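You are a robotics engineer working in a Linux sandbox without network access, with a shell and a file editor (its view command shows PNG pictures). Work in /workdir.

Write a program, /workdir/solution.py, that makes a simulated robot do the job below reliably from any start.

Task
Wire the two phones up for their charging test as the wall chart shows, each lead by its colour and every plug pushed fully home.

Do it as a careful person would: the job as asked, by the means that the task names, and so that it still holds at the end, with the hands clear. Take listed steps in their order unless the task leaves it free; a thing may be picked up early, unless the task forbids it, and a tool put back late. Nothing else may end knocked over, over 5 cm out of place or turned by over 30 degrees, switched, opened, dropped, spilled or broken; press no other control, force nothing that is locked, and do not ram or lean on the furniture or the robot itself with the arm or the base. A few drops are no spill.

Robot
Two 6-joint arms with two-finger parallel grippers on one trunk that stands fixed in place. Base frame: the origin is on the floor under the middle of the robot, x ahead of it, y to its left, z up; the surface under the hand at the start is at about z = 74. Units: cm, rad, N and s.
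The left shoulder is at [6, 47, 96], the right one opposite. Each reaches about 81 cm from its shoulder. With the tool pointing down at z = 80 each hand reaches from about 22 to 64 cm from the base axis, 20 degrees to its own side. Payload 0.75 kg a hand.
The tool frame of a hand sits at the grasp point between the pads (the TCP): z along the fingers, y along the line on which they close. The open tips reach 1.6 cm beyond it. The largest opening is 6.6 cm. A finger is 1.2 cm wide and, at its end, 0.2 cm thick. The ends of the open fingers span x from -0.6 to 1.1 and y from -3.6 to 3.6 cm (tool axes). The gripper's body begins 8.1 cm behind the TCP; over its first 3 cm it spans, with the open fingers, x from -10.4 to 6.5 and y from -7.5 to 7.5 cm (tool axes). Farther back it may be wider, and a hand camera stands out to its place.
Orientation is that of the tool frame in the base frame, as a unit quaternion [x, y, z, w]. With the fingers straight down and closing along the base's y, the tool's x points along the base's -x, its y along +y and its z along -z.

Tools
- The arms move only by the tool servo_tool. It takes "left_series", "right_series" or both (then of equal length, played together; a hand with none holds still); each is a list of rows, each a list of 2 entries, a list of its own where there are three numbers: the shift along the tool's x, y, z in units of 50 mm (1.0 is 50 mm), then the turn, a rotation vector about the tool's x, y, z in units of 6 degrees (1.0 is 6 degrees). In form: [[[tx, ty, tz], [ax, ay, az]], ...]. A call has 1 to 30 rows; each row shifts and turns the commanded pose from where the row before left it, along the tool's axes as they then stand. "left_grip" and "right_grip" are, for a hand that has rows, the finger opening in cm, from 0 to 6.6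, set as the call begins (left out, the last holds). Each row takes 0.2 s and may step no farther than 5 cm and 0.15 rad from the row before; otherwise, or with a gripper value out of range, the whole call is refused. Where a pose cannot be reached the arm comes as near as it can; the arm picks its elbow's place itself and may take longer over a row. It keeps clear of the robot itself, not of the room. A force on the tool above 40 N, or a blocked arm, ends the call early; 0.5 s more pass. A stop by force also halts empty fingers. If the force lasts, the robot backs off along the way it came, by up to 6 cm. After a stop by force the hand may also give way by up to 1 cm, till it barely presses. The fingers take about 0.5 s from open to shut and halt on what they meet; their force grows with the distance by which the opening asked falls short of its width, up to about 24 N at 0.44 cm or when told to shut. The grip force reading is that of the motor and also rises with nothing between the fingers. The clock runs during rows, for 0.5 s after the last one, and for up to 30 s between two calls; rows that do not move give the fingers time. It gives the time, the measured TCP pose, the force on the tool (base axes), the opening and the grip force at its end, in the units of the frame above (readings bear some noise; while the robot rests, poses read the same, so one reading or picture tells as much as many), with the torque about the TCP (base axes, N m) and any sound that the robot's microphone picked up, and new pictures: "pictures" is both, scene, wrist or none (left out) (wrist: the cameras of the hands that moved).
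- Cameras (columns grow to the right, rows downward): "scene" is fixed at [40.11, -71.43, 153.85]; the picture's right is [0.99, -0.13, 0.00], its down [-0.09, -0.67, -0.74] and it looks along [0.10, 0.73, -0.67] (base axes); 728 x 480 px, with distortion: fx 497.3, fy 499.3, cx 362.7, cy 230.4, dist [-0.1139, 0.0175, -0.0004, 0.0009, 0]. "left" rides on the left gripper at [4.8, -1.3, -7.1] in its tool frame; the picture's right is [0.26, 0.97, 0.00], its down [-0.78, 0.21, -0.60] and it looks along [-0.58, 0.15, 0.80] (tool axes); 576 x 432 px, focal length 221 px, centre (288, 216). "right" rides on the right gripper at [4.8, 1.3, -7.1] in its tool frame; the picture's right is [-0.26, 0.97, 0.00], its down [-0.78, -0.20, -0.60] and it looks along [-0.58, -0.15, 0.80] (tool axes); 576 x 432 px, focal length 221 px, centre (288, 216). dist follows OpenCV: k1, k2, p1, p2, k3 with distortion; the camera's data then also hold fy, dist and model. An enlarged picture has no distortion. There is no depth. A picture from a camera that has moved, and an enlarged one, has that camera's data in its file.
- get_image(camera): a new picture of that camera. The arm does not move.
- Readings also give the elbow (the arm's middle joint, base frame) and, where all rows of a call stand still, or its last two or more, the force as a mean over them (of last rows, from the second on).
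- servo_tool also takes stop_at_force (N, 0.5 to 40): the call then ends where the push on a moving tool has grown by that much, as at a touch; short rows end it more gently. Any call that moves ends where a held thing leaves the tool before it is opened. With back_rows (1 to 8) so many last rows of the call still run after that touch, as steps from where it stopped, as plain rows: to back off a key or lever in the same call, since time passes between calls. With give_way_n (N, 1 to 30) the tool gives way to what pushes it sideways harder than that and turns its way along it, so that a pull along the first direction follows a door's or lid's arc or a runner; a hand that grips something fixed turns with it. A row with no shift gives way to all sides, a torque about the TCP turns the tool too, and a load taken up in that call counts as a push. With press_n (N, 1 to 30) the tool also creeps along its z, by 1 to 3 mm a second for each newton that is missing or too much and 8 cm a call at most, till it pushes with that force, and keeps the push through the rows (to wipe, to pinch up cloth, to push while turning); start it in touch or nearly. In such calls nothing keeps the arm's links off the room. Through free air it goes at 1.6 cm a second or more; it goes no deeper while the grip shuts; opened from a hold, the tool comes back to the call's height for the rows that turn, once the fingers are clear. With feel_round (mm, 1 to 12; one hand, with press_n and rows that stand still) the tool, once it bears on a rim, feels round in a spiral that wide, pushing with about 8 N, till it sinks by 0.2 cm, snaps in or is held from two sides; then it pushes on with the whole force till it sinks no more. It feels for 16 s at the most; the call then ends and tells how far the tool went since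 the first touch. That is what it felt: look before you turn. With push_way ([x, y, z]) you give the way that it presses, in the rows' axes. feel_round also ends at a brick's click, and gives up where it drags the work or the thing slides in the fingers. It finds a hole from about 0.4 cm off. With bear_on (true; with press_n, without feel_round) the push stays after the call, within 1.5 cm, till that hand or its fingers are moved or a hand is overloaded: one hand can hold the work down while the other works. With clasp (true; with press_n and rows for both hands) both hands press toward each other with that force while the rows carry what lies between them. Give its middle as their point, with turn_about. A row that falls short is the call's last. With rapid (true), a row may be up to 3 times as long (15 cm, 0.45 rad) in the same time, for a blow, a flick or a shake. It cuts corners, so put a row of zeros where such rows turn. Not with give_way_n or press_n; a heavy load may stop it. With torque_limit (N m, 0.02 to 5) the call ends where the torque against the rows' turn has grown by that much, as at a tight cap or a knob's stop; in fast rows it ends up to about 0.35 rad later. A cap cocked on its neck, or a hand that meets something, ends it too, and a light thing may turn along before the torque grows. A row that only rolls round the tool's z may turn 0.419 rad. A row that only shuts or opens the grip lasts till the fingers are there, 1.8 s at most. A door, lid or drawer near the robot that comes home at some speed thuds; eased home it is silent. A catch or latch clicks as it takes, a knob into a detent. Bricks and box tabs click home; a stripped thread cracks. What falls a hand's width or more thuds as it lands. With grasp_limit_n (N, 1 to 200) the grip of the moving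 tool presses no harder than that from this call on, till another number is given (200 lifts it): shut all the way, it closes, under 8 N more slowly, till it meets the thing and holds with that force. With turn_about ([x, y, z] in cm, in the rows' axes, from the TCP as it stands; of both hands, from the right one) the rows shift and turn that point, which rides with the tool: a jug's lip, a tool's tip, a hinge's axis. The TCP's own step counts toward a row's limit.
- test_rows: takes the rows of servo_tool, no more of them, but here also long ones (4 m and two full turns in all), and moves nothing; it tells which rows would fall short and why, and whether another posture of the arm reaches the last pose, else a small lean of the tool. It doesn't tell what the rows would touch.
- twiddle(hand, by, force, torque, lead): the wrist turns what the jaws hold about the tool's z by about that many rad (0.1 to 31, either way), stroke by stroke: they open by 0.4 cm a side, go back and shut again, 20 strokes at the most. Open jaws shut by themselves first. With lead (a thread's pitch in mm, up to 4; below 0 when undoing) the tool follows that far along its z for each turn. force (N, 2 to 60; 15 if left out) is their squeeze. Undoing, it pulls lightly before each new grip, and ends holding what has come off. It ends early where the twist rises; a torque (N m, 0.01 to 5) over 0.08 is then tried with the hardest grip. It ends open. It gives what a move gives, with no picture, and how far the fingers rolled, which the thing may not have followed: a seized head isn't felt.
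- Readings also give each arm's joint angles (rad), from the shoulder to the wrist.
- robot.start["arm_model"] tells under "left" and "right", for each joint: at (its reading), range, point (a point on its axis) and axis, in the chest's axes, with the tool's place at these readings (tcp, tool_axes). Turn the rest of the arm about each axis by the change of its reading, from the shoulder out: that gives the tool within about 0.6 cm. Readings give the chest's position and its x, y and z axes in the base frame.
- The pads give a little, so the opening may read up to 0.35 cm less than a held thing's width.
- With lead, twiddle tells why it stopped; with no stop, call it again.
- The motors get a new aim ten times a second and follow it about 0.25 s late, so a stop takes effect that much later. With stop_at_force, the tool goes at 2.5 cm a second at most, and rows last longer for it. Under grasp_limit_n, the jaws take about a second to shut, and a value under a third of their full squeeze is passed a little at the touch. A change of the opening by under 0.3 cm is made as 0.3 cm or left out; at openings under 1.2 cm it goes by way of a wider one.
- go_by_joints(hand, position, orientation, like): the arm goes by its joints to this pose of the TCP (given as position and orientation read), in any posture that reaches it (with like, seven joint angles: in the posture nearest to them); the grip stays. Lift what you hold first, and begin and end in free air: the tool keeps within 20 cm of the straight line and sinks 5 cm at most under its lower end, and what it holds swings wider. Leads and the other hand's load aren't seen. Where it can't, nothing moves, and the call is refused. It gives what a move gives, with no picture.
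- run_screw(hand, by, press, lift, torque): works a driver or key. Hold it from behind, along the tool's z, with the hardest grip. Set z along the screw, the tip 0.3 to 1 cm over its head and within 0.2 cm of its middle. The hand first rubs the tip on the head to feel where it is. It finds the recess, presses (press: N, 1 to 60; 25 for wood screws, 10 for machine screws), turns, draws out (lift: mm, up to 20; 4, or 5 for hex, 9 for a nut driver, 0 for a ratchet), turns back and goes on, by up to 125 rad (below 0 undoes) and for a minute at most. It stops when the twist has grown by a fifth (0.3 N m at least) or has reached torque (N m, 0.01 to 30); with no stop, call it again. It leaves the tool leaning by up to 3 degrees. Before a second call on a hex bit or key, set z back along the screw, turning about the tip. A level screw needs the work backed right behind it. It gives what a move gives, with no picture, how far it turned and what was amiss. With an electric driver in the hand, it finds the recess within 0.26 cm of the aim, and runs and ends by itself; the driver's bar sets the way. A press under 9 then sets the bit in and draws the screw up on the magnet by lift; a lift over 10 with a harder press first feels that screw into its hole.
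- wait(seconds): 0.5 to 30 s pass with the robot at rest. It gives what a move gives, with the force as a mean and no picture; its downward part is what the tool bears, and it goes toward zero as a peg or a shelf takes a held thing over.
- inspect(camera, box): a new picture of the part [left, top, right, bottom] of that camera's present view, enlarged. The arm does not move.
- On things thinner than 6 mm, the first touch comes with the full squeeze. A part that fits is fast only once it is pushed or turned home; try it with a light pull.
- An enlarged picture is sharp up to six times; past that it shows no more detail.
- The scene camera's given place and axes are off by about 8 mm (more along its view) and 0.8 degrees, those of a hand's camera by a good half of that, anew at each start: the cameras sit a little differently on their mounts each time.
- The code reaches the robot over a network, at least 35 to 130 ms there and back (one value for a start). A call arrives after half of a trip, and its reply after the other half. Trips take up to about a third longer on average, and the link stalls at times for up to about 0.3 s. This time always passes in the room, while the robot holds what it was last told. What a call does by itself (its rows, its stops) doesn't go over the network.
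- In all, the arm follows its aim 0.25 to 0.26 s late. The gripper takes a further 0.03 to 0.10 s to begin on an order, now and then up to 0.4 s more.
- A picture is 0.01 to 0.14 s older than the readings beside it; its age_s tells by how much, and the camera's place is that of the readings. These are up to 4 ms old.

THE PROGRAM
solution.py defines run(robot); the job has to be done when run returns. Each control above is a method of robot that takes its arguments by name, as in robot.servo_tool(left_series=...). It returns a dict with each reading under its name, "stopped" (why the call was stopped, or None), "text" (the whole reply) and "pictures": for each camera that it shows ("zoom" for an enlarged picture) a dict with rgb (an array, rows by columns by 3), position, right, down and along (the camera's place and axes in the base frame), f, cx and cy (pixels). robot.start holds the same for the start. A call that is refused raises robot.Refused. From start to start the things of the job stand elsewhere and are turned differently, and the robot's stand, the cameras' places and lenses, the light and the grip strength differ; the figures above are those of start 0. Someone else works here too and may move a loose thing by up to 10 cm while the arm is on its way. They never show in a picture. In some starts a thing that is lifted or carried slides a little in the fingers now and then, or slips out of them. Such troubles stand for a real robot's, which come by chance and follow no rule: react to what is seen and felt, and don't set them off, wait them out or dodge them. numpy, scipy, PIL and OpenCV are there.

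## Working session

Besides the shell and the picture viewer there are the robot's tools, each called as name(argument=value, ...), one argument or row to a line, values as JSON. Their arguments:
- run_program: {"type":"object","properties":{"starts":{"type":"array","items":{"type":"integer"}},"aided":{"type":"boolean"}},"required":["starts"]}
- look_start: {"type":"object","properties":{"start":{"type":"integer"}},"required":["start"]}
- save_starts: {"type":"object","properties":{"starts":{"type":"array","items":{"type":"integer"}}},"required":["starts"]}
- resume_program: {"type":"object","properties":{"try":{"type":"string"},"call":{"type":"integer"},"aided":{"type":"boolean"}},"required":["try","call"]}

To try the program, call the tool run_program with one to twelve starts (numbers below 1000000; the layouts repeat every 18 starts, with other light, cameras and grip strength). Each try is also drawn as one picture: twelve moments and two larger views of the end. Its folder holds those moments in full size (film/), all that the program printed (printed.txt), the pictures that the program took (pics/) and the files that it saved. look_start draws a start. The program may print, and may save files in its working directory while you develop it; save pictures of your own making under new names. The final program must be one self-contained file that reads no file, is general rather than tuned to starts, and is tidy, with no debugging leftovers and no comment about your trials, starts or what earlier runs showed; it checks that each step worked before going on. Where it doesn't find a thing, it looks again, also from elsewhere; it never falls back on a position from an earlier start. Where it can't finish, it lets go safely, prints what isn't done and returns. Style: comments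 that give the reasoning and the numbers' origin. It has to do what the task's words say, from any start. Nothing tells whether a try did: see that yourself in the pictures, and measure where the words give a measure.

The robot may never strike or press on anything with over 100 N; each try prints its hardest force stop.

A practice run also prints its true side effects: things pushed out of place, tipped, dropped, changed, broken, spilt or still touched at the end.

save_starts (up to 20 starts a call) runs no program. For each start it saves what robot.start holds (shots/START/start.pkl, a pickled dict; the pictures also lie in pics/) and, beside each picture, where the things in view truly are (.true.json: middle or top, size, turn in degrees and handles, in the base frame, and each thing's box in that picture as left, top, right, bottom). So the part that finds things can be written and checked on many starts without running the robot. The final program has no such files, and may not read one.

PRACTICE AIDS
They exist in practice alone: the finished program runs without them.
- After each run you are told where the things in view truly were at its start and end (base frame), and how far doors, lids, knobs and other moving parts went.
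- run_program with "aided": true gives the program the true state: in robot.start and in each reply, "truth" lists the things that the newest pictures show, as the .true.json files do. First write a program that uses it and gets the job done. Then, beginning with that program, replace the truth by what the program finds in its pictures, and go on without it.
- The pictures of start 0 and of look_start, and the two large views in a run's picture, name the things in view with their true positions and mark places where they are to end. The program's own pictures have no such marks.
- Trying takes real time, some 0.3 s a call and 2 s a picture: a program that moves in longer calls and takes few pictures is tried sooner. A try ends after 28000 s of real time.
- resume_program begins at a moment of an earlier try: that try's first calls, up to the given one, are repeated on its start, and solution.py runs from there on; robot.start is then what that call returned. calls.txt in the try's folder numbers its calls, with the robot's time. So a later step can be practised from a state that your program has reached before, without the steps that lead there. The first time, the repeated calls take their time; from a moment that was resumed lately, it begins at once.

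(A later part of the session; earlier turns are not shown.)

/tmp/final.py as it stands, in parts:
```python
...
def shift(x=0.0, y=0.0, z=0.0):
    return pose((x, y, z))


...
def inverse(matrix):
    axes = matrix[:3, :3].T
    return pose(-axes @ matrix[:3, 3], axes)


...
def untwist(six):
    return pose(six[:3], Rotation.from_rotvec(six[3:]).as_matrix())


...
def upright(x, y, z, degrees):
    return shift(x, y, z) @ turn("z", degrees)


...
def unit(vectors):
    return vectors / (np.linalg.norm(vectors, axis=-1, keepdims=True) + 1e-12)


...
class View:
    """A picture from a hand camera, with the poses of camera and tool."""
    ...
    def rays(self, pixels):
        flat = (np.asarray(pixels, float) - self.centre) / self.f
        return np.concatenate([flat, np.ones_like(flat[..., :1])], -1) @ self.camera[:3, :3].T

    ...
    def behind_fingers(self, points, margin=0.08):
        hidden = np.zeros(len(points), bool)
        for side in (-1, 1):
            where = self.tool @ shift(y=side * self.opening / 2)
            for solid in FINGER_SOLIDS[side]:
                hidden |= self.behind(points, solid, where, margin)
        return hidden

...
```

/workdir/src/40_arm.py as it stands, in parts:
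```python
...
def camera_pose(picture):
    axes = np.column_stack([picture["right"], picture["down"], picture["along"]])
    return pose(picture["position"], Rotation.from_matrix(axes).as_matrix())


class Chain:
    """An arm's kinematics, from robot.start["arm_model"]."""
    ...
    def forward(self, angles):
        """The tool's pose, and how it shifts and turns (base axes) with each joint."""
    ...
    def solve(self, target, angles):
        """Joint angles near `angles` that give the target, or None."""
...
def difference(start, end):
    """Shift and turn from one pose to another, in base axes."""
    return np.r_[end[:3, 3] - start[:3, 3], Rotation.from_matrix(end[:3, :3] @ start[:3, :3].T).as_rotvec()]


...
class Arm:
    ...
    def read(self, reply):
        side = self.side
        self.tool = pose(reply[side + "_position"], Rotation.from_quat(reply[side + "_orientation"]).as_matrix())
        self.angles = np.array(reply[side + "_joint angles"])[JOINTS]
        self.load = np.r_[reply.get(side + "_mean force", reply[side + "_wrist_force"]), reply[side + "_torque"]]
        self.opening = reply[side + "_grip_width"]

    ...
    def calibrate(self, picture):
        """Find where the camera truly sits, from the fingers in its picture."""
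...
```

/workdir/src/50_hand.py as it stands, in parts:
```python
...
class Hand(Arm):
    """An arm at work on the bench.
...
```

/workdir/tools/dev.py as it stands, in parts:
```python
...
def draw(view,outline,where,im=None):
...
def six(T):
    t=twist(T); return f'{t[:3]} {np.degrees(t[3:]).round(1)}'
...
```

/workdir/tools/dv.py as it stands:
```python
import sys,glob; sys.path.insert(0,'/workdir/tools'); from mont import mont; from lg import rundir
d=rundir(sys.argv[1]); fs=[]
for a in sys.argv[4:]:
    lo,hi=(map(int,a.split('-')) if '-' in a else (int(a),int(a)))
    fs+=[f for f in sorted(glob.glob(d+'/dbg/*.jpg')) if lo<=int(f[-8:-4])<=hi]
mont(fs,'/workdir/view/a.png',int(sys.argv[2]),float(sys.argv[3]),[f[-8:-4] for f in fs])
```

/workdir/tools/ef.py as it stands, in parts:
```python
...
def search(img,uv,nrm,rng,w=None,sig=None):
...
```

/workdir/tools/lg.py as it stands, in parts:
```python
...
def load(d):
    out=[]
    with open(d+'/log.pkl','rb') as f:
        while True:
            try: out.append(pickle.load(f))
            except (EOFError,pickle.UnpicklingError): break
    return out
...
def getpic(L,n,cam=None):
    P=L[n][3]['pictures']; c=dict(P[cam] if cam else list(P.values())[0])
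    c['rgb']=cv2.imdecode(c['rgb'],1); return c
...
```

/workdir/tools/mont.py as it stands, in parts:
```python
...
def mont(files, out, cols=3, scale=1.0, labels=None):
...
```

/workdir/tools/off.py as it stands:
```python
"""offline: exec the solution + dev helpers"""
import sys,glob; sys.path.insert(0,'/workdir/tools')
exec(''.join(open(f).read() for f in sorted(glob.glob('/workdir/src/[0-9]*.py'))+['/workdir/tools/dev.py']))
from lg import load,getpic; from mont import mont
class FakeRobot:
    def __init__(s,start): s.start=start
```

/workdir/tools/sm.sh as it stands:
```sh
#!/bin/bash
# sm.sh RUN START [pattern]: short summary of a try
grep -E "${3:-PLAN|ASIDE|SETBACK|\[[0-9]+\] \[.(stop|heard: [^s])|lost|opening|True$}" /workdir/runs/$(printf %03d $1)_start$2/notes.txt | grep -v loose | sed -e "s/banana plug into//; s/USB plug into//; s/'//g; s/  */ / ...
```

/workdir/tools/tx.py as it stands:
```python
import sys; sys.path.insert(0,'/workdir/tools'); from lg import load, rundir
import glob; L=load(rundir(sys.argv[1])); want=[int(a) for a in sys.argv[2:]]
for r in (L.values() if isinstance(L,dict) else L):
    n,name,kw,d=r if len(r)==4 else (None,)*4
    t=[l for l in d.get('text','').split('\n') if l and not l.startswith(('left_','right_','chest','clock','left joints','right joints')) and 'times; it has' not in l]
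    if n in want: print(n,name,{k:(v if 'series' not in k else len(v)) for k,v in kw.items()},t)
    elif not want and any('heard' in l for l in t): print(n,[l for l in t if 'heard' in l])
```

View /workdir/view/a.png

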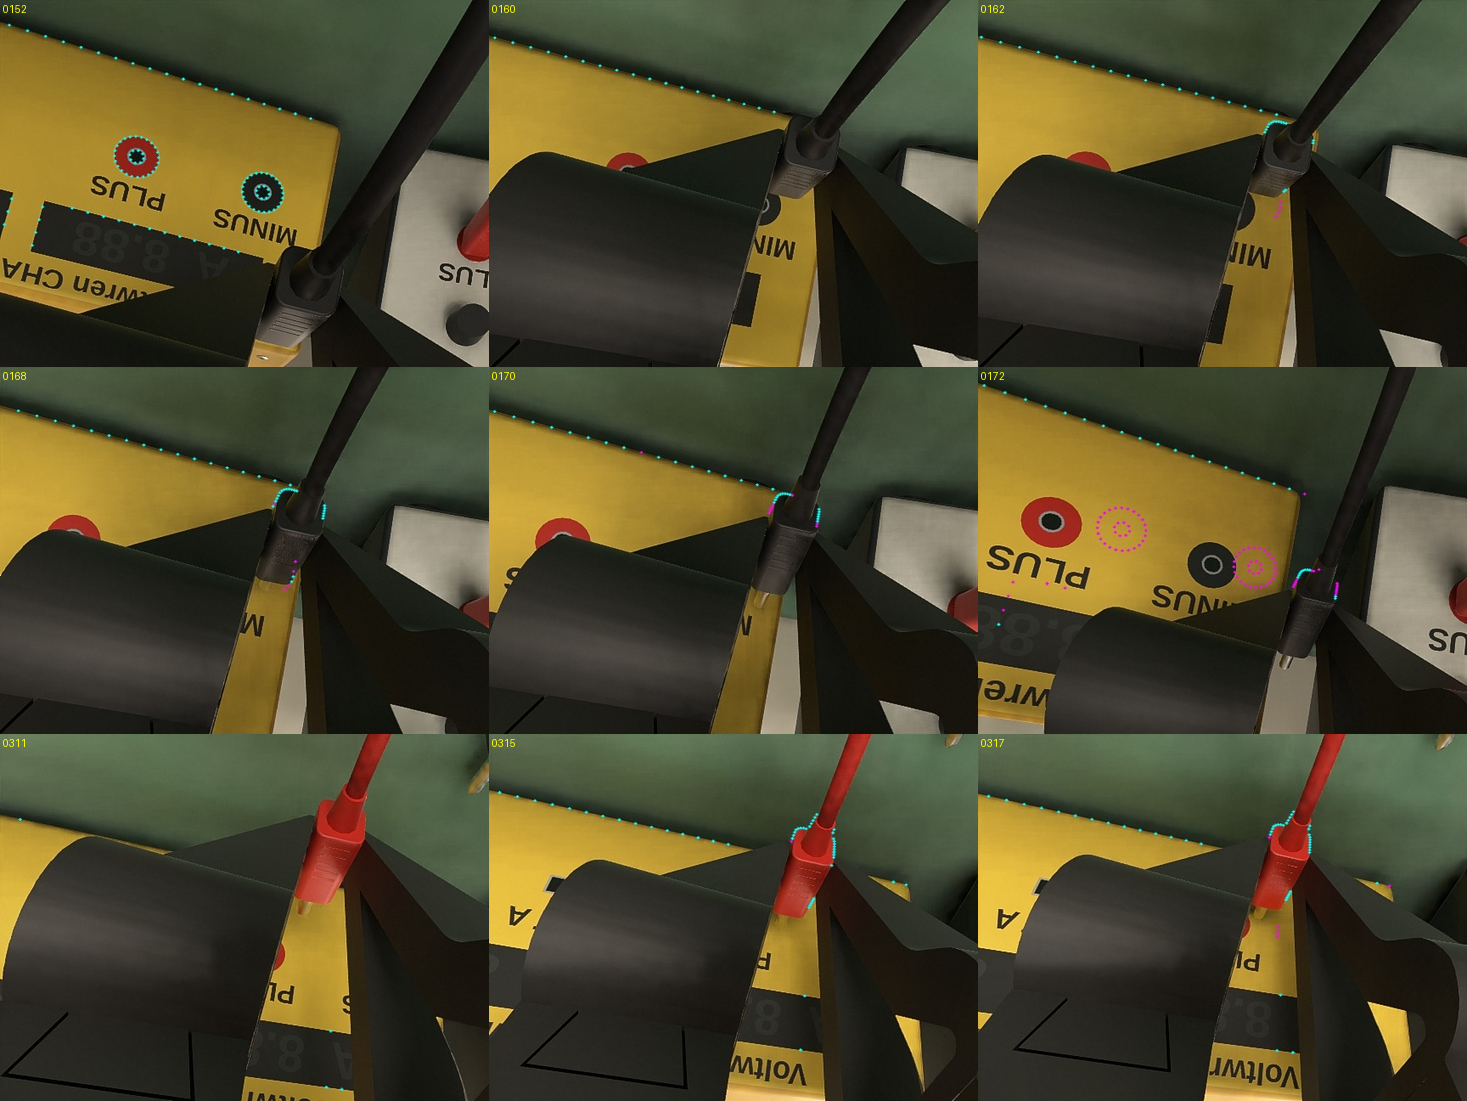

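```bash
cd /workdir && for s in 4; do echo == $s; bash tools/sm.sh 28 $s 'PLAN|ASIDE|SETBACK|UPPER|MISS|SEATED|\[[0-9]+\] \[.(stop|heard: [^s])|lost|opening|True$' | cut -c1-100 | sed -e 's/MISS the tip slid past the hole/M1/; s/MISS the plug does not go in/M2/' | awk '/ M[12]$/{printf "%s:%s ",$1,$3; next}{print}'; done
```

```text
== 4
17 L UPPER red meter PLUS blue wide meter OUT B [np.int64(2), np.int64(1)]
17 L ASIDE blue wide meter OUT B [44.31 2.63 74.48] [0. 0. 7.] [37. -4. 74.48] [ 0. 0. -1.3] 64
43 L PLAN black supply MINUS 0.42 left 52 0 0.89
 [46] [stopped in row 11 (left hand): the force on the tool passed its limit at 47 N (the readings a
46 L SETBACK black supply MINUS the arm was held up on its way to the plug
61 L PLAN black meter MINUS 0.66 left 46 0 0.78
63 L SETBACK black meter MINUS the plug is not where it was
89 L PLAN black supply MINUS 0.41 left 52 0 0.88
94 L SETBACK black supply MINUS the plug is not where it was
120 R ASIDE white wide meter OUT A [ 41.32 -15.65 74.48] [0. 0. 1.8] [ 42. -11. 74.48] [0. 0. 5.8] 6
147 R PLAN blue small holder blue phone 0.98 right 58 0 0.97
178 R push 14 [0.5 0.03 0.07] [-6.4 2.42 -2.75] True
199 L PLAN black supply MINUS 0.26 left 52 0 0.89
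199 L ASIDE black supply MINUS [45.85 20.86 74.55] [ 0. 0. -27.] [46. 32. 74.55] [0. 0. 3.1] 64
 [202] [stopped in row 12 (left hand): the force on the tool passed its limit at 40 N (the readings 
202 L SETBACK black supply MINUS the arm was held up on its way to the plug
226 L PLAN black supply MINUS 0.14 left 64 0 0.89
226 L ASIDE black supply MINUS [47.99 18.62 74.55] [ 0. 0. -31.7] [48. 31. 74.55] [0. 0. 2.6] 64
258 L PLAN black meter MINUS 0.57 left 70 0 0.78
 [262] [stopped in row 11 (left hand): the force on the tool passed its limit at 42 N (the readings 
262 L SETBACK black meter MINUS the arm was held up on its way to the plug
285 L PLAN black meter MINUS 0.66 left 70 0 0.78
 [289] [stopped in row 10 (left hand): the force on the tool passed its limit at 47 N (the readings 
289 L SETBACK black meter MINUS the arm was held up on its way to the plug
312 L PLAN black supply MINUS 0.7 left 46 0 0.88
315 L SETBACK black supply MINUS the plug is not where it was
338 L PLAN black meter MINUS 0.69 left 70 0 0.78
343 L SETBACK black meter MINUS the plug is not where it was
366 R ASIDE blue wide meter OUT B [40.85 -3.26 74.48] [ 0. 0. 55.6] [45.37 -6.9 74.48] [0. 0. 5.8] 6
388 L PLAN red supply PLUS 0.95 left 52 0 0.95
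404 L socket lost 0.32 29
408 L SETBACK red supply PLUS the device is not where it was
431 L PLAN red supply PLUS 0.95 left 52 0 0.95
445 L SETBACK red supply PLUS another cord lies across the plug
468 L PLAN red supply PLUS 0.95 left 52 0 0.95
503 L MISS the plug has shifted in the fingers
513 L SETBACK red supply PLUS the plug has slid too far in the fingers
536 L PLAN red supply PLUS 0.81 left 46 0 0.95
550 L SETBACK red supply PLUS another cord lies across the plug
573 R ASIDE red meter PLUS [45.12 0.06 74.55] [ 0. 0. -13.7] [45. 6. 74.55] [0. 0. 5.8] 56
606 R ASIDE white wide meter OUT A [ 41.29 -12. 74.48] [0. 0. 9.8] [ 48. -14. 74.48] [0. 0. 5.8] 64
633 R PLAN blue wide meter OUT B 0.12 right 46 0 0.6
666 R push 11.5 [0.42 0.1 0.11] [-8.84 -1.32 -3.23] True
689 R ASIDE red meter PLUS [44.09 5.04 74.55] [0. 0. 2.6] [35. 10. 74.55] [0. 0. 5.8] 56
699 L SETBACK red meter PLUS the arm was held up on its way to the plug
716 R PLAN white wide meter OUT A 0.0 None 0 0 0.89
716 R ASIDE white wide meter OUT A [ 42.2 -13.13 74.48] [ 0. 0. 13.4] [36. 1. 74.48] [0. 0. 6.4] 64
 [730] [heard: pop]
741 R PLAN white wide meter OUT A 0.66 left 52 0 0.89
746 L SETBACK white wide meter OUT A the plug is not where it was
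759 R PLAN white small holder white phone 0.98 right 58 0 0.97
790 R push 13 [0.47 0.02 0.02] [-6.76 3.04 -2.07] True
808 R PLAN white wide meter OUT A 0.4 left 70 0 0.89
810 L SETBACK white wide meter OUT A the plug is not where it was
830 R PLAN white wide meter OUT A 0.32 left 76 0 0.89
847 L SETBACK white wide meter OUT A another cord lies across the plug
868 R PLAN white wide meter OUT A 0.0 None 0 0 0.89
868 R ASIDE white wide meter OUT A [37.96 1.5 74.48] [ 0. 0. 58.2] [36. 1. 74.48] [0. 0. 5.8] 64
898 R PLAN white wide meter OUT A 0.49 left 64 0 0.89
902 L SETBACK white wide meter OUT A the plug is not where it was
922 R PLAN white wide meter OUT A 0.51 left 64 0 0.89
926 L SETBACK white wide meter OUT A the plug is not where it was
947 L PLAN red supply PLUS 0.69 left 40 0 0.95
961 L opening 0.0
963 L SETBACK red supply PLUS the plug is not in the fingers
984 L PLAN black supply MINUS 0.84 left 46 0 0.95
987 L SETBACK black supply MINUS the plug is not where it was
1008 L PLAN black meter MINUS 0.72 left 70 0 0.78
1022 L socket lost 0.48 21
1026 L SETBACK black meter MINUS the device is not where it was
1047 L PLAN black supply MINUS 0.91 left 52 0 0.95
1050 L SETBACK black supply MINUS the plug is not where it was
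1071 L PLAN black meter MINUS 0.72 left 70 0 0.78
1076 L SETBACK black meter MINUS the plug is not where it was
1097 L ASIDE black meter MINUS [42.67 5.71 74.55] [ 0. 0. -48.] [49. 17. 74.55] [ 0. 0. -1.3] 64
1126 L PLAN red supply PLUS 0.43 left 58 0 0.95
1141 L socket lost 0.48 28
1145 L SETBACK red supply PLUS the device is not where it was
1166 L ASIDE red supply PLUS [44.83 7.72 74.55] [ 0. 0. -32.2] [46.97 11.78 74.55] [0. 0. 1.4] 64
1199 R PLAN white wide meter OUT A 0.41 left 64 0 0.89
1203 L SETBACK white wide meter OUT A the plug is not where it was
1217 L PLAN red meter PLUS 0.83 left 64 0 0.87
1232 L socket lost 0.41 24
1236 L SETBACK red meter PLUS the device is not where it was
1250 L PLAN red meter PLUS 0.87 left 58 0 0.87
1264 L SETBACK red meter PLUS another cord lies across the plug
1278 L PLAN red meter PLUS 0.87 left 58 0 0.87
1312:M1 1331:M1 1345 L SETBACK red meter PLUS the plug has slid too far in the fingers
1359 L ASIDE black meter MINUS [51.57 17. 74.55] [ 0. 0. -7.7] [47. 27. 74.55] [ 0. 0. -15.2] 64
1365 L SETBACK black meter MINUS the plug is not where it was
1379 L PLAN red meter PLUS 0.87 left 58 0 0.87
 [1410] [stopped in row 8 (left hand): the force on the tool passed its limit at 40 N (the readings 
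1417 L SETBACK red meter PLUS the arm was held up before the socket
1431 L PLAN red meter PLUS 0.73 left 70 15 0.87
1467:M1 1481 L SETBACK red meter PLUS the plug has slid too far in the fingers
1494 R SEATED blue small holder blue phone [-0.09 -0.04 0.01] [ 0.2 0.3 14.5] 0.11 7 (0.88, 46)
1498 R SEATED blue small holder blue phone [-0.11 0.02 -0. ] [ -0. -0.7 -13.2] 0.09 6 (0.88, 45)
1502 R SEATED white small holder white phone [-0.05 -0.01 0.02] [1.3 0.2 0.1] 1.0 62 (0.9, 52)
1504 L SETBACK blue wide meter OUT B the arm was held up on its way
1520 R PLAN blue small holder blue phone 0.9 right 58 0 0.97
1548 R push 13 [0.53 0.03 0.07] [-6.51 1.16 -1.81] True
1555 R SEATED blue small holder blue phone [-0.22 0.05 0.02] [ 2.9 4. -5.7] 0.95 59 (0.89, 48)
1559 R SEATED white small holder white phone [-0.1 -0.01 0.02] [ 0.9 0.7 -0. ] 1.0 62 (0.9, 52)
1561 L SETBACK blue wide meter OUT B the arm was held up on its way
1573 R SEATED blue small holder blue phone [-0.23 0.04 0.03] [ 1.3 6.6 -5.6] 0.91 61 (0.88, 45)
1577 R SEATED blue small holder blue phone [-0.15 0.04 0.03] [ 4.2 7. -5.6] 0.86 55 (0.88, 45)
1581 R SEATED white small holder white phone [-0.06 -0.01 0.03] [ 1.3 -0.6 0.2] 1.0 62 (0.9, 53)
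1583 L SETBACK blue wide meter OUT B the arm was held up on its way
1596 R SEATED blue small holder blue phone [-0.22 0.04 0.03] [ 1.1 5.8 -5.7] 0.91 60 (0.89, 47)
1600 R SEATED blue small holder blue phone [-0.21 0.04 0.01] [ 3.3 4.6 -5.8] 0.95 63 (0.88, 45)
1604 R SEATED white small holder white phone [-0.07 -0.01 0.02] [ 1.2 -0.3 0.2] 1.0 62 (0.9, 52)
1606 L SETBACK blue wide meter OUT B the arm was held up on its way
```

```bash
cd /workdir && cat > /tmp/t2.py <<'EOF'
exec(open('/workdir/tools/off.py').read())
ims=[]
_f=fit_outline; res=[]
def fit_outline(*a,**k):
    f=_f(*a,**k); res.append(f); return f
for r in ('028_start4','028_start19','028_start7'):
    L=load('runs/'+r)
    st=dict(L[0][3],pictures={h:getpic(L,0,h) for h in('left','right')})
    for h in ('left','right'):
        a=Hand(FakeRobot(st),h,[]); a.calibrate(st['pictures'][h]); f=res[-1]
        print(r,h,six(a.told_mount),six(a.mount@inverse(a.told_mount)),a.mount[:3,3],f.share,f.count)
        v=f.dbg[0][0]; ims.append(draw(v,f.dbg[1](v,f.pose),f.pose))
im=np.vstack([np.hstack(ims[0::2]),np.hstack(ims[1::2])]); cv2.imwrite('view/a.png',im[...,::-1])
EOF
python3 /tmp/t2.py;  awk '$1>=43 && $1<=64' runs/028_start4/notes.txt | grep -v loose | cut -c1-150
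```

```text
028_start4 left [ 4.85 -1.28 -7.03] [-31.2 -24.1  72.5] [-0.37 -0.44  0.06] [ 0.1  0.1 -0.3] [ 4.46 -1.73 -6.98] 0.9473684210526315 72
028_start4 right [ 4.75  1.14 -7.12] [-25.7 -33.5 100.9] [ 0.15  0.02 -0.19] [ 0.  -0.  -0.1] [ 4.9   1.16 -7.3 ] 1.0 76
028_start19 left [ 4.91 -1.26 -7.01] [-31.1 -23.9  72.4] [-0.04 -0.27 -1.16] [ 0.1  0.1 -0.2] [ 4.86 -1.54 -8.17] 0.9736842105263158 74
028_start19 right [ 4.84  1.2  -7.1 ] [-25.7 -33.4 100.7] [0.15 0.25 0.32] [ 0.3 -0.1 -0.3] [ 5.01  1.45 -6.77] 1.0 76
028_start7 left [ 4.73 -1.29 -7.06] [-31.1 -24.1  72.4] [ 0.18 -0.09 -0.19] [-0.4  0.1  0.3] [ 4.91 -1.4  -7.25] 0.9868421052631579 75
028_start7 right [ 4.77  1.37 -7.13] [-25.7 -33.5 100.8] [ 0.1   0.13 -0.64] [ 0.  -0.   0.1] [ 4.88  1.51 -7.77] 1.0 76
43 L OPTIONS [('red', 'meter', 8), ('red', 'supply', 2), ('black', 'supply', 0), ('black', 'meter', 0)]
43 L PLAN black banana plug into supply MINUS 0.42 left 52 0 0.89
45 L plug [41.54 20.42 71.02] [ -0.1  -1.3 -28.9] off [-2.31 -2.56 -3.53] 0.99 71
46 L SETBACK black banana plug into supply MINUS the arm was held up on its way to the plug
50 R spot holder [ 57.   -14.44  73.84] [-2.1  2.2  7.2] 0.83 181
50 R spot meter [52.18 10.29 72.5 ] [-2.7  1.2  5.8] 0.96 196
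53 L spot meter [54.94  9.18 75.79] [ 1.8 -4.4 -1.3] 0.92 181
53 L spot supply [54.81 28.75 76.76] [ 2.3 -5.3  2.8] 0.84 109
55 L above supply [-0.95  3.31 -1.58] [2.2 1.  1.6] 0.9 147
55 L above meter [-0.12  3.31 -3.16] [2.2 1.  2.7] 0.95 124
61 L OPTIONS [('red', 'meter', 8), ('red', 'supply', 2), ('black', 'supply', 0), ('black', 'meter', 0)]
61 L PLAN black banana plug into meter MINUS 0.66 left 46 0 0.78
63 L plug [37.43 13.06 73.03] [  2.1   1.2 -17.5] off [-2.82 -2.47 -1.52] 0.43 37
63 L SETBACK black banana plug into meter MINUS the plug is not where it was
```

View /workdir/view/a.png

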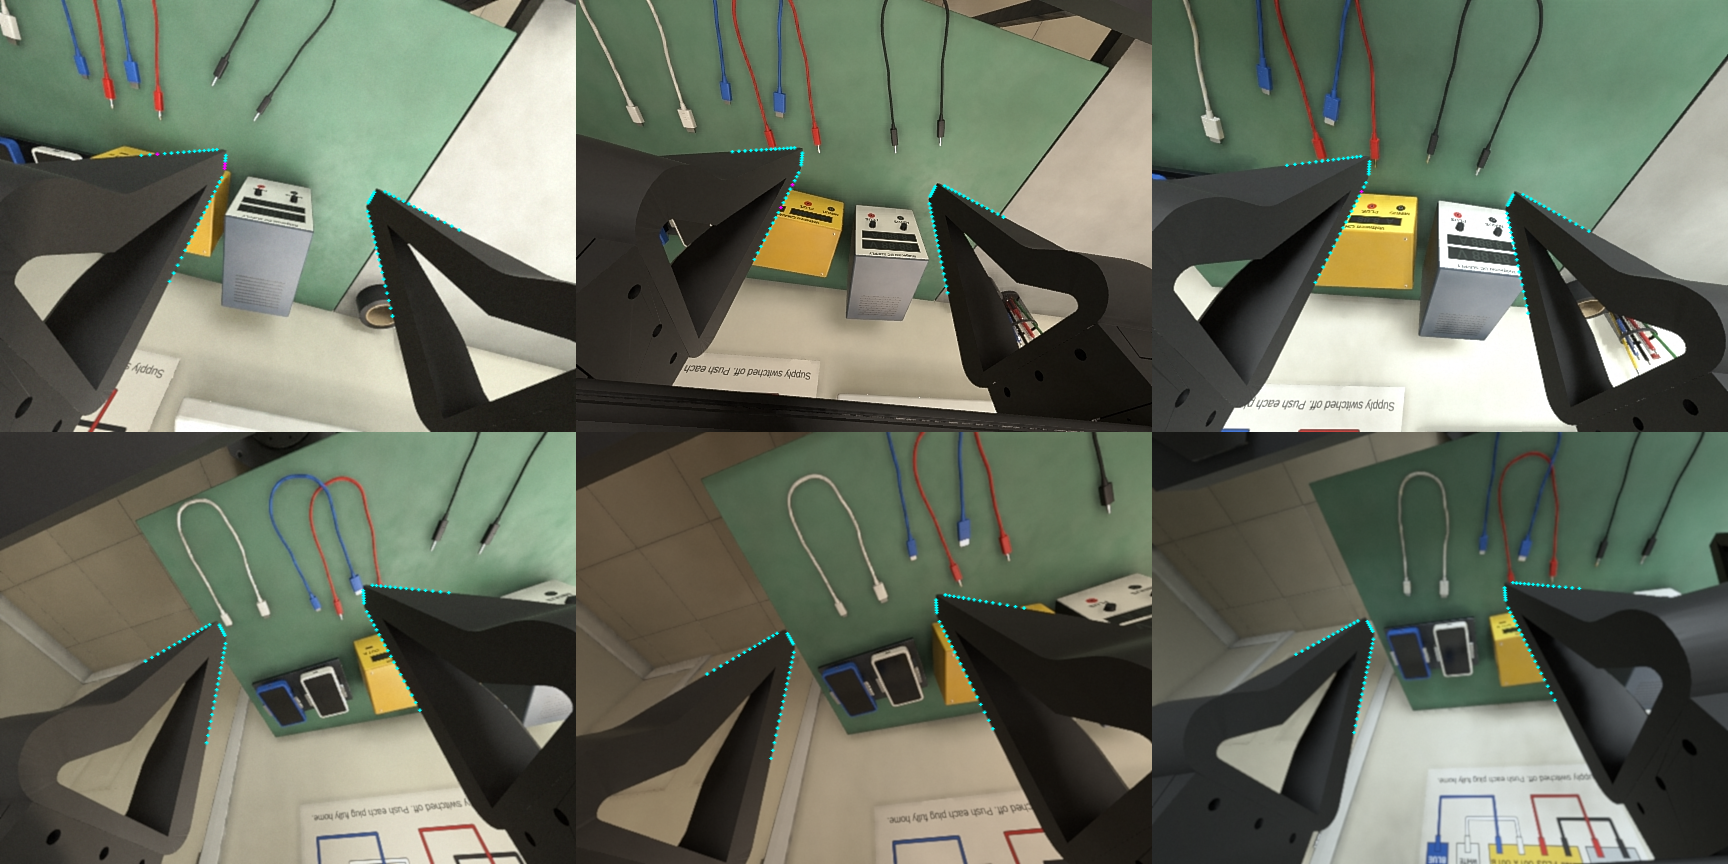

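```bash
cd /workdir && python3 tools/tx.py 28.4 44 46 | cut -c1-250; awk '$1<=46' runs/028_start4/notes.txt | cut -c1-150 | head -40; python3 tools/tw.py 28.4 'black banana' 0.3 0 100; python3 tools/dv.py 28.4 3 0.85 45 63 91 93 94 201
```

```text
44 servo_tool {'left_series': 22, 'left_grip': 2.9000000000000004} []
46 servo_tool {'left_series': 12} ['stops so far: 1, the hardest at 47 N', 'stopped in row 11 (left hand): the force on the tool passed its limit at 47 N (the readings are from after the stop); the commanded pose is now the measured one']
3 R spot holder [ 57.07 -14.41  73.87] [-2.1  2.2  7.3] 0.83 180
3 R spot meter [52.21 10.31 72.55] [-2.6  1.1  5.9] 0.96 197
6 L spot meter [54.96  9.18 75.79] [ 1.9 -4.5 -1.2] 0.92 182
6 L spot supply [54.96 28.82 76.65] [ 2.3 -5.1  3. ] 0.84 107
8 L above supply [-1.02  3.24 -1.47] [2.2 0.6 1.5] 0.89 144
8 L above meter [-0.11  3.34 -3.09] [2.3 0.9 2.8] 0.96 133
9 L loose black banana [40.42 15.6  74.05] [ -2.9  -1.7 -25. ] [0.82] 80 False False
10 L loose black banana [43.87 22.96 74.14] [  3.   -2.1 -24.9] [0.96] 100 False False
11 L loose blue wide USB [44.31  2.63 74.12] [-0.8 -0.9  7. ] [0.57, 1.0] 104 False False
12 L loose blue small USB [45.21 -5.43 73.95] [ 2.2 -0.3  7.1] [1.0, 0.42] 101 False False
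13 L loose red banana [47.76 -1.64 74.15] [-2.4  1.1  0.5] [1.0] 103 True False
14 L loose red banana [47.6   6.47 74.29] [-0.7  0.4  1. ] [1.0] 103 False False
14 L OPTIONS [('red', 'meter', 8), ('red', 'supply', 2), ('black', 'supply', 0), ('black', 'meter', 0)]
16 L above supply [0. 0. 0.] [0. 0. 0.] 0.0 0
16 L above meter [ 1.11  2.16 -0.29] [ 0.1 -0.5  4.1] 0.97 154
17 L UPPER red banana plug into meter PLUS blue wide USB plug into meter OUT B [np.int64(2), np.int64(1)]
17 L ASIDE blue wide USB plug into meter OUT B [44.31  2.63 74.48] [0. 0. 7.] [37.   -4.   74.48] [ 0.   0.  -1.3] 64
19 L plug [42.86  2.46 75.24] [ 6.1 -6.   5.6] off [-1.45 -0.17  0.76] 0.94 95
21 L plug [42.12  1.95 75.27] [ 2.7 -5.5  4.3] off [-0.74 -0.51  0.03] 0.92 88
21 L take [1.4  1.01 1.96] [1.39 1.01 1.99] [ 4.6 -0.8  1.2] [-2.84  5.85  1.82]
23 L plug [41.68  1.77 75.25] [ 1.7 -5.7  3.7] off [-0.44 -0.17 -0.02] 0.94 84
23 L take [0.49 0.15 0.05] [0.49 0.16 0.05] [0.9 0.1 0.6] [-3.56  6.83  4.01]
25 L plug [41.53  2.37 75.31] [ 1.4 -5.5  5.1] off [-0.15  0.6   0.06] 0.94 82
25 L take [ 0.06 -0.57  0.01] [ 0.06 -0.61  0.03] [ 0.1 -0.4 -1.4] [-4.96  8.91  7.16]
27 L plug [41.53  2.94 75.26] [ 1.3 -5.7  7.5] off [ 0.01  0.57 -0.05] 0.97 85
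27 L take [-0.03 -0.46  0.08] [-0.03 -0.54  0.07] [-0.   0.3 -2.3] [-5.49  9.05  8.12]
37 L above supply [-1.15  3.15 -1.51] [2.3 0.6 1.3] 0.88 138
37 L above meter [-0.32  3.21 -3.  ] [2.1 0.7 2.7] 0.97 116
38 L loose black banana [40.39 15.61 74.1 ] [ -1.8  -1.  -25. ] [0.88] 86 False False
39 L loose black banana [43.84 22.98 74.1 ] [  2.7  -1.4 -24.9] [0.98] 98 False False
40 L loose blue wide USB [39.77 -3.32 74.17] [-0.2 -0.4 -4.3] [0.29, 1.0] 90 True False
41 L loose blue small USB [44.96 -5.35 73.89] [ 1.2  0.  13.3] [0.98, 0.37] 91 False False
42 L loose red banana [47.74 -1.63 74.21] [-2.4  1.   0.5] [1.0] 102 True False
43 L loose red banana [47.59  6.49 74.37] [-0.9  0.6  0.9] [1.0] 103 False False
43 L OPTIONS [('red', 'meter', 8), ('red', 'supply', 2), ('black', 'supply', 0), ('black', 'meter', 0)]
43 L PLAN black banana plug into supply MINUS 0.42 left 52 0 0.89
45 L plug [41.54 20.42 71.02] [ -0.1  -1.3 -28.9] off [-2.31 -2.56 -3.53] 0.99 71
46 L SETBACK black banana plug into supply MINUS the arm was held up on its way to the plug
0 black bana 0 39.6 24.0 74.5 h -22 t 90
0 black bana 1 36.6 16.5 74.5 h -22 t 90
93 black bana 0 41.8 22.1 74.5 h -24 t 89
```

View /workdir/view/a.png

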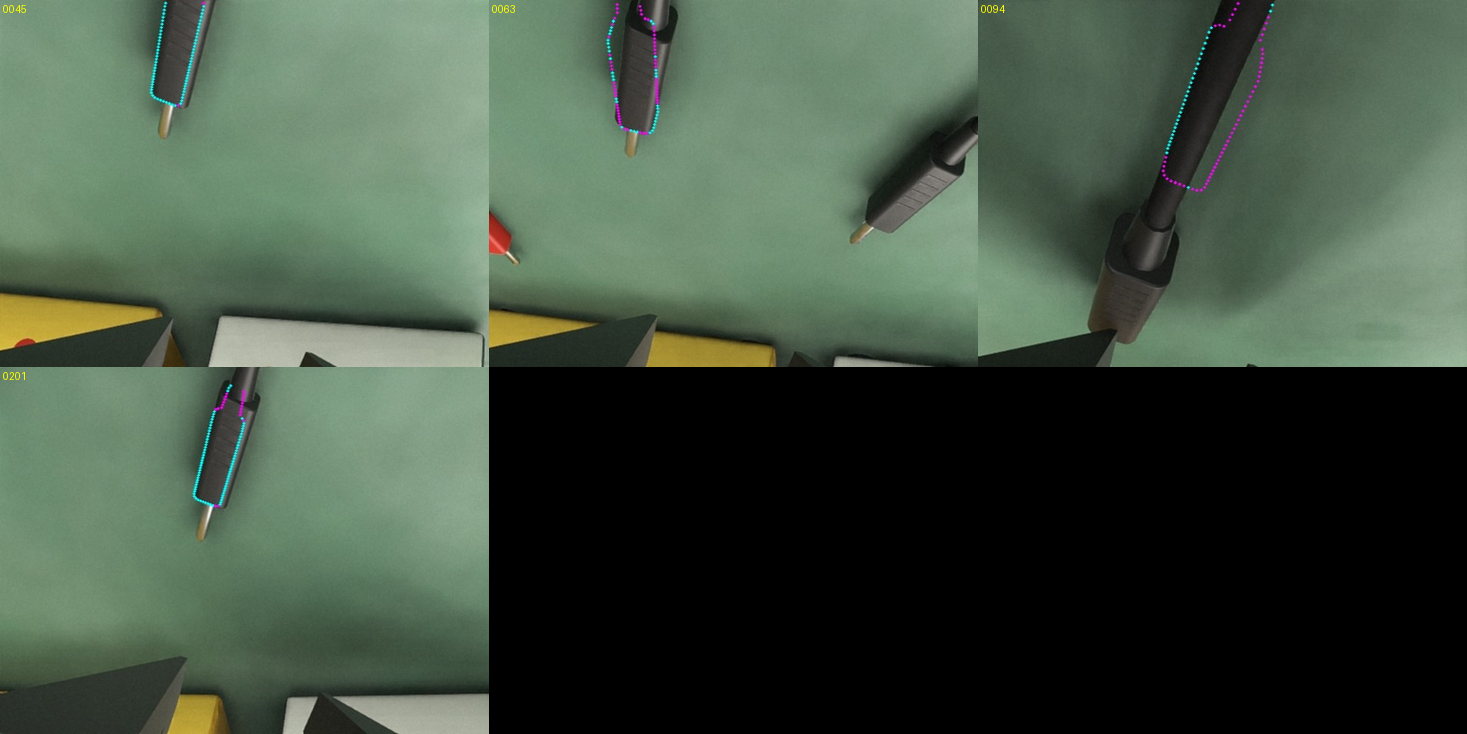

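```bash
cd /workdir && cat tools/lg.py | head -40; cat > tools/t_err.py <<'EOF'
exec(open('/workdir/tools/off.py').read())
import re
NAMES={'meter':('charge meter',7),'supply':('bench supply',9.3),'holder':('phone holder',7.6)}
out={}
for r in sys.argv[1:]:
    L=load('runs/'+r); f=open(f'runs/{r}/states.pkl','rb'); ST={}
    try:
        while True:
            n,hs,_=pickle.load(f); ST[n]=hs
    except EOFError: pass
    tr={}; TR={}
    for n,name,kw,d in L:
        for t in d.get('truth') or []: tr[t['name']]=t
        TR[n]=dict(tr)
    for line in open(f'runs/{r}/notes.txt'):
        w=line.split()
        if len(w)<4 or w[2] not in('spot','above','tip'): continue
        n=int(w[0]); k=int(w[1]=='R')
        if n not in ST: continue
        h=ST[n][k]
        if w[2]=='tip':
            m=re.search(r'\(([\d.]+), (\d+)\)',line)
            if int(m[2])<45 or float(m[1])<.8: continue
            ch=[d for d in h['devices'] if not np.allclose(h['devices'][d],ST[n-1][k]['devices'][d])]
            if not ch: continue
            dn=ch[0]; P=h['devices'][dn]
        else:
            dn=w[3]
            if float(w[-2])<.8 or int(w[-1])<100 or dn not in h['devices']: continue
            P=h['devices'][dn]
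            if w[2]=='above':
                v=[float(x) for x in re.findall(r'-?\d+\.\d*',line)[:6]]; P=P@untwist(np.r_[v[:3],np.radians(v[3:])])
        t=TR[n].get(NAMES[dn][0])
        if not t: continue
        T=upright(*t['centre'][:2],74,t['yaw']+90)@shift(-NAMES[dn][1])
        true=T@inverse(P)@h['tool']
        out.setdefault((r,k),[]).append((n,w[2],dn,h['angles'],h['tool'],true,T,P))
    for k in (0,1):
        out[(r,k)]=(dict(L[0][3],pictures=None),out.get((r,k),[]))
pickle.dump(out,open('sets/err.pkl','wb'))
EOF
python3 tools/t_err.py 027_start0 027_start1 027_start5 027_start14 028_start4 028_start7 028_start13 028_start19
cat > /tmp/t3.py <<'EOF'
exec(open('/workdir/tools/off.py').read())
D=pickle.load(open('sets/err.pkl','rb'))
for (r,k),(st,rows) in D.items():
    print(r,'LR'[k],len(rows))
    for kind in('spot','above','tip'):
        e=np.array([difference(x[4],x[5]) for x in rows if x[1]==kind])
        if len(e): e[:,3:]=np.degrees(e[:,3:]); print('   ',kind.ljust(5),str(len(e)).rjust(3),e.mean(0).round(1),e.std(0).round(1))
EOF
python3 /tmp/t3.py
```

```text
import pickle, glob, numpy as np, json
from PIL import Image
def rundir(a):
    a=str(a).split('.'); return glob.glob(f'/workdir/runs/{int(a[0]):03d}_start'+(a[1] if len(a)>1 else '*'))[0]
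def load(d):
    out=[]
    with open(d+'/log.pkl','rb') as f:
        while True:
            try: out.append(pickle.load(f))
            except (EOFError,pickle.UnpicklingError): break
    return out
def pic(d,n,cam=None):
    f=glob.glob(f'{d}/pics/{n:03d}_{cam or "*"}.png')[0]
    c=json.load(open(f[:-4]+'.json'))
    c={k:(np.array(v) if isinstance(v,list) else v) for k,v in c.items()}
    c['rgb']=np.array(Image.open(f).convert('RGB'))
    return c
import cv2
def getpic(L,n,cam=None):
    P=L[n][3]['pictures']; c=dict(P[cam] if cam else list(P.values())[0])
    c['rgb']=cv2.imdecode(c['rgb'],1); return c
if __name__=='__main__':
    import sys; from mont import mont
    L=load(rundir(sys.argv[1])); ims=[];lab=[]
    for a in sys.argv[4:]:
        lo,hi=(map(int,a.split('-')) if '-' in a else (int(a),int(a)))
        for n in range(lo,min(hi+1,len(L))):
            for c in L[n][3]['pictures']: ims.append(getpic(L,n,c)['rgb']); lab.append(f'{n} {c}')
    mont(ims,'view/a.png',int(sys.argv[2]),float(sys.argv[3]),lab)
027_start0 R 26
    spot    7 [-0.4 -0.4 -0.4  1.1  0.8 -2. ] [0.1 0.2 0.5 0.1 0.6 0.2]
    above   8 [-0.5 -0.2 -0.1  1.6  0.5 -0.5] [0.  0.1 0.1 0.1 0.1 0. ]
    tip    11 [ 0.  -0.6 -0.2  1.3  1.1 -2.4] [0.1 0.1 0.1 0.2 0.2 0.2]
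027_start0 L 106
    spot    7 [-0.4  0.5  0.2 -1.3  2.8  0.6] [0.2 0.1 0.3 0.4 0.3 0.5]
    above  20 [-0.1 -0.   0.5 -2.4  1.8 -0.3] [0.4 0.1 0.4 0.3 0.3 0.2]
    tip    79 [ 0.4  1.2 -0.1 -0.6  1.9  2.7] [0.1 0.2 0.  0.3 0.2 0.5]
027_start1 R 14
    spot    6 [-0.7  0.4 -0.4  2.  -0.6 -2.2] [0.1 0.2 0.4 0.1 0.5 0.1]
    tip     8 [-0.1  0.1 -0.   2.  -0.2 -2.8] [0.1 0.1 0.1 0.1 0.2 0.1]
027_start1 L 38
    spot   13 [ 0.1 -0.2  0.2  0.8 -1.  -1.6] [0.4 0.1 0.1 0.1 0.3 0.3]
    above  21 [ 0.2 -0.   0.1  0.7 -1.1 -1. ] [0.3 0.2 0.2 0.1 0.2 0.4]
    tip     4 [-0.1 -0.1  0.1  0.4 -0.4 -2.3] [0.2 0.3 0.1 0.3 1.  0.5]
027_start5 R 22
    spot    4 [ 0.1  0.1  0.1 -1.5 -2.1 -0.9] [0.1 0.3 0.3 0.2 0.4 0.4]
    above   5 [-0.2  0.2 -0.2 -3.2 -1.3 -1.8] [0.1 0.1 0.1 0.2 0.3 0.2]
    tip    13 [ 0.1  0.3  0.1 -1.  -2.2 -0.5] [0.2 0.  0.1 0.4 0.8 0.3]
027_start5 L 20
    spot    5 [0.6 1.  0.1 2.3 0.3 0.8] [0.2 0.2 0.  0.2 0.2 0.3]
    above   8 [ 0.2  0.6  0.3  1.6  1.7 -0.3] [0.3 0.1 0.2 0.3 0.3 0.2]
    tip     7 [ 0.9  0.9  0.1  2.2 -0.   1.1] [0.3 0.1 0.1 0.2 0.7 0.2]
027_start14 R 10
    spot    2 [-0.6  0.2 -0.3  0.1  0.1 -0.4] [0.2 0.3 0.5 0.2 0.6 0.2]
    above   6 [-0.7  0.3 -0.5  0.7 -0.7  0.9] [0.1 0.2 0.1 0.2 0.1 0.4]
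    tip     2 [ 0.1  0.  -0.2  0.3  0.8 -0.7] [0.  0.1 0.  0.  0.1 0. ]
027_start14 L 16
    spot    3 [-0.1 -0.4  0.7 -0.2 -2.5 -1. ] [0.5 0.2 0.  0.2 0.4 0.5]
    above   7 [ 0.8 -0.  -0.2  2.7 -1.3  1. ] [0.2 0.1 0.1 0.1 0.2 0.2]
    tip     6 [-0.4 -1.2  0.4 -0.2 -1.7 -2.4] [0.4 0.2 0.1 0.2 1.3 0.3]
028_start4 R 50
    spot   40 [-0.6  0.   0.   2.7 -1.2 -2. ] [0.2 0.2 0.2 0.2 0.4 0.2]
    tip    10 [-0.3  0.2 -0.   2.6 -1.1 -2. ] [0.2 0.1 0.1 0.3 0.3 0.2]
028_start4 L 152
    spot   70 [-0.6  1.  -0.5 -2.3  4.5  4.6] [0.3 0.2 0.1 0.3 0.3 0.6]
    above  79 [-0.3  0.1  0.7 -4.3  3.9  2.2] [0.4 0.2 0.4 0.5 0.3 0.3]
    tip     3 [ 0.4  1.9 -0.5 -3.2  3.6  6.1] [0.3 0.2 0.1 0.3 0.2 1. ]
028_start7 R 4
    spot    1 [-0.1 -0.3  0.4 -3.3 -2.5  3.2] [0. 0. 0. 0. 0. 0.]
    tip     3 [ 0.1  0.5  0.3 -3.8 -3.6  3.1] [0.  0.1 0.1 0.1 0.1 0.1]
028_start7 L 43
    spot    3 [-0.4 -1.2  0.7  2.1 -2.3 -7. ] [0.3 0.2 0.1 0.  0.3 0.4]
    above   7 [-0.1 -0.8  0.1  0.3 -3.1 -5.6] [0.5 0.3 0.2 0.1 0.2 0.6]
    tip    33 [-1.5 -1.6  0.2  3.4 -1.7 -7.6] [0.5 0.1 0.1 0.7 1.  0.5]
028_start13 R 28
    spot    5 [-0.9  0.1 -0.2  4.   1.2 -3.4] [0.1 0.2 0.5 0.2 0.6 0.1]
    above   5 [-0.5 -0.1  0.4  3.8  0.3 -2.9] [0.1 0.1 0.1 0.2 0.1 0.1]
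    tip    18 [-0.6 -0.4 -0.2  4.4  2.5 -3.6] [0.1 0.1 0.1 0.2 1.8 0.5]
028_start13 L 55
    spot    6 [ 0.1 -0.1  0.3  1.7 -0.3 -2.7] [0.3 0.  0.1 0.1 0.3 0.1]
    above  36 [ 0.   0.   0.3  0.7 -0.4 -2.5] [0.3 0.2 0.3 0.4 0.3 0.3]
    tip    13 [-0.1 -0.2  0.1  1.8 -0.5 -2.8] [0.2 0.1 0.1 0.1 1.  0.4]
028_start19 R 13
    spot   10 [-0.8  0.3 -0.2  2.  -0.6 -1.7] [0.1 0.4 0.4 0.2 0.5 0.5]
    tip     3 [-0.2  0.1 -0.   2.1 -0.4 -2.4] [0.1 0.  0.1 0.1 0.2 0.2]
028_start19 L 51
    spot   18 [ 0.1 -0.3  0.2  0.7 -0.5 -1.4] [0.4 0.1 0.1 0.1 0.2 0.3]
    above  25 [ 0.2 -0.1  0.1  0.7 -0.8 -0.8] [0.4 0.1 0.3 0.2 0.3 0.2]
    tip     8 [-0.2 -0.4  0.1  0.7 -0.4 -1.8] [0.3 0.1 0.1 0.2 0.8 0.4]
```

```bash
cd /workdir && cat > /tmp/t4.py <<'EOF'
exec(open('/workdir/tools/off.py').read())
from scipy.optimize import least_squares
D=pickle.load(open('sets/err.pkl','rb'))
W=np.array([1/.3]*3+[57.3/.6]*3)
for (r,k),(st,rows) in D.items():
    ch=Chain(st,('left','right')[k])
    fk=np.array([difference(x[4],ch.forward(x[3])[0]) for x in rows])
    A=np.vstack([ch.forward(x[3])[1]*W[:,None] for x in rows]); b=np.hstack([difference(x[4],x[5])*W for x in rows])
    dq=np.linalg.solve(A.T@A+np.eye(6)/.05**2,A.T@b); res=((b-A@dq).reshape(-1,6)/W); res[:,3:]*=57.3
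    print(r,'LR'[k],'fk',np.abs(fk[:,:3]).max().round(2),'dq deg',np.degrees(dq).round(1))
    for kind in('spot','above','tip'):
        e=res[[x[1]==kind for x in rows]]
        if len(e): print('      ',kind.ljust(5),e.mean(0).round(1))
EOF
python3 /tmp/t4.py
```

```text
027_start0 R fk 0.1 dq deg [-0.5 -0.4  0.6  1.7 -0.1  0.8]
       spot  [-0.2  0.  -0.1 -0.1 -0.6 -0.3]
       above [-0.3 -0.1 -0.2  0.5 -0.7  0.5]
       tip   [ 0.1 -0.1 -0.   0.  -0.1 -0.3]
027_start0 L fk 0.09 dq deg [-1.3 -0.3  0.2  3.2 -0.7 -1.4]
       spot  [-0.4  0.2  0.5  0.2  0.4 -0.2]
       above [-0.2  0.1  0.2  0.7  0.5  0.2]
       tip   [ 0.2 -0.   0.1 -0.   0.7 -0.1]
027_start1 R fk 0.08 dq deg [ 0.4 -0.1  0.6 -0.1 -1.   3.8]
       spot  [-0.5  0.2 -0.2 -0.3 -0.5  0.1]
       tip   [ 0.2 -0.2  0.1  0.1 -0.2 -0.2]
027_start1 L fk 0.07 dq deg [ 0.3 -0.1  0.1 -1.2 -0.5 -0.9]
       spot  [-0.  -0.  -0.1  0.1  0.1  0.1]
       above [ 0.1 -0.1  0.1  0.1 -0.   0. ]
       tip   [-0.1  0.2 -0.1 -0.3  0.2 -0.3]
027_start5 R fk 0.09 dq deg [ 0.9  1.1 -1.3 -2.8  1.8  2.2]
       spot  [-0.2 -0.1 -0.2 -0.1 -0.1  0.1]
       above [-0.2  0.5  0.1 -0.  -0.5 -0.1]
       tip   [ 0.1 -0.1 -0.  -0.1 -0.1 -0.1]
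027_start5 L fk 0.08 dq deg [-0.8  0.7 -1.2 -0.2  2.5 -1.2]
       spot  [-0.   0.3  0.  -0.   0.1 -0.2]
       above [ 0.1 -0.2  0.2  0.3  0.2  0.1]
       tip   [ 0.1 -0.   0.  -0.2  0.4 -0.1]
027_start14 R fk 0.08 dq deg [ 0.4  0.1  0.3  0.5 -0.4  0.1]
       spot  [-0.2 -0.1 -0.  -0.2 -0.4 -0.8]
       above [-0.4 -0.1 -0.3  0.3 -1.   0.5]
       tip   [ 0.5 -0.3  0.1 -0.1  0.4 -1. ]
027_start14 L fk 0.07 dq deg [ 1.2  0.3 -0.1 -3.2 -0.6  2. ]
       spot  [-0.2  0.3  0.3 -0.2  0.2 -0.2]
       above [ 0.5 -0.1  0.   0.2  0.7  0.1]
       tip   [-0.2  0.   0.2 -0.1  0.  -0.2]
028_start4 R fk 0.1 dq deg [ 0.7 -1.1  2.1 -1.3 -1.7  4.8]
       spot  [-0.1 -0.   0.   0.1 -0.1  0.1]
       tip   [ 0.3 -0.2 -0.3 -0.1 -0.3 -0.4]
028_start4 L fk 0.08 dq deg [-2.  -0.8  0.3  5.6  0.9  0.4]
       spot  [-0.3 -0.1 -0.1  0.2 -0.1 -0.2]
       above [ 0.3  0.1  0.2 -0.   0.3  0.2]
       tip   [ 0.3  0.2 -0.3 -0.3  0.6 -0.2]
028_start7 R fk 0.05 dq deg [ 1.2  0.6 -0.7 -3.5  2.3 -1.4]
       spot  [-0.2 -0.1  0.1  1.  -0.2  0.9]
       tip   [-0.  -0.1 -0.2 -0.  -0.6 -0.2]
028_start7 L fk 0.1 dq deg [ 1.8 -0.5  0.8 -2.6 -1.8 -4.3]
       spot  [ 0.1 -0.2  0.3 -0.2  0.2  0.2]
       above [ 0.1 -0.1  0.1 -0.2 -0.2  0.1]
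       tip   [-0.1  0.1 -0.  -0.  -0.2  0.1]
028_start13 R fk 0.08 dq deg [-0.5 -1.5  1.8  3.1 -1.7  3.1]
       spot  [-0.2  0.3  0.1 -0.3 -1.1 -0.1]
       above [-0.1 -0.6  0.   0.7 -0.6  0.1]
       tip   [-0.1 -0.  -0.1 -0.1  0.1 -0.2]
028_start13 L fk 0.1 dq deg [ 0.3 -0.1 -0.1 -0.9  0.3 -2.4]
       spot  [ 0.1 -0.   0.  -0.1  0.5 -0.1]
       above [ 0.1 -0.   0.2  0.2  0.1  0. ]
       tip   [-0.1 -0.  -0.2 -0.1  0.2 -0.1]
028_start19 R fk 0.06 dq deg [ 0.8 -0.6  1.3 -0.6 -1.1  4. ]
       spot  [-0.2  0.  -0.1 -0.1 -0.2  0.1]
       tip   [ 0.5 -0.3  0.   0.3 -0.2 -0.5]
028_start19 L fk 0.09 dq deg [ 0.4  0.1 -0.2 -0.9 -0.2 -0.6]
       spot  [ 0.1 -0.  -0.   0.1  0.3 -0.1]
       above [ 0.1 -0.   0.1  0.1  0.   0.1]
       tip   [-0.2  0.  -0.1  0.1  0.3 -0.2]
```

```bash
cd /workdir
cat >> tools/off.py <<'EOF'

def states(r):
    f=open(f'/workdir/runs/{r}/states.pkl','rb'); ST={}
    try:
        while True:
            n,hs,es=pickle.load(f); ST[n]=(hs,es)
    except EOFError: pass
    return ST
EOF
cat > /tmp/t5.py <<'EOF'
exec(open('/workdir/tools/off.py').read())
ims=[];lab=[]
for r,k,ns in(('028_start19',0,(160,315)),('028_start4',0,(1310,)),('028_start7',0,(110,)),('028_start7',1,(322,)),('028_start13',1,(250,))):
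    L=load('runs/'+r); ST=states(r)
    for n in ns:
        while not L[n][3]['pictures']: n+=1
        h=ST[n][0][k]; p=getpic(L,n); v=View(p,camera_pose(p)@inverse(h['told_mount']),h['mount'],h['opening'])
        c,rw=np.meshgrid(np.arange(576),np.arange(432)); pts=v.eye+40*unit(v.rays(np.c_[c.ravel(),rw.ravel()]))
        im=p['rgb'].copy()
        for m,col in((0,(0,255,255)),(.12,(255,0,255))):
            mask=v.behind_fingers(pts,m).reshape(432,576).astype('u1')
            cv2.drawContours(im,cv2.findContours(mask,cv2.RETR_LIST,cv2.CHAIN_APPROX_NONE)[0],-1,col,1)
        ims.append(im); lab.append(f'{r} {n}')
mont(ims,'view/a.png',3,1.0,lab)
EOF
python3 /tmp/t5.py
```

```text
(no output)
```

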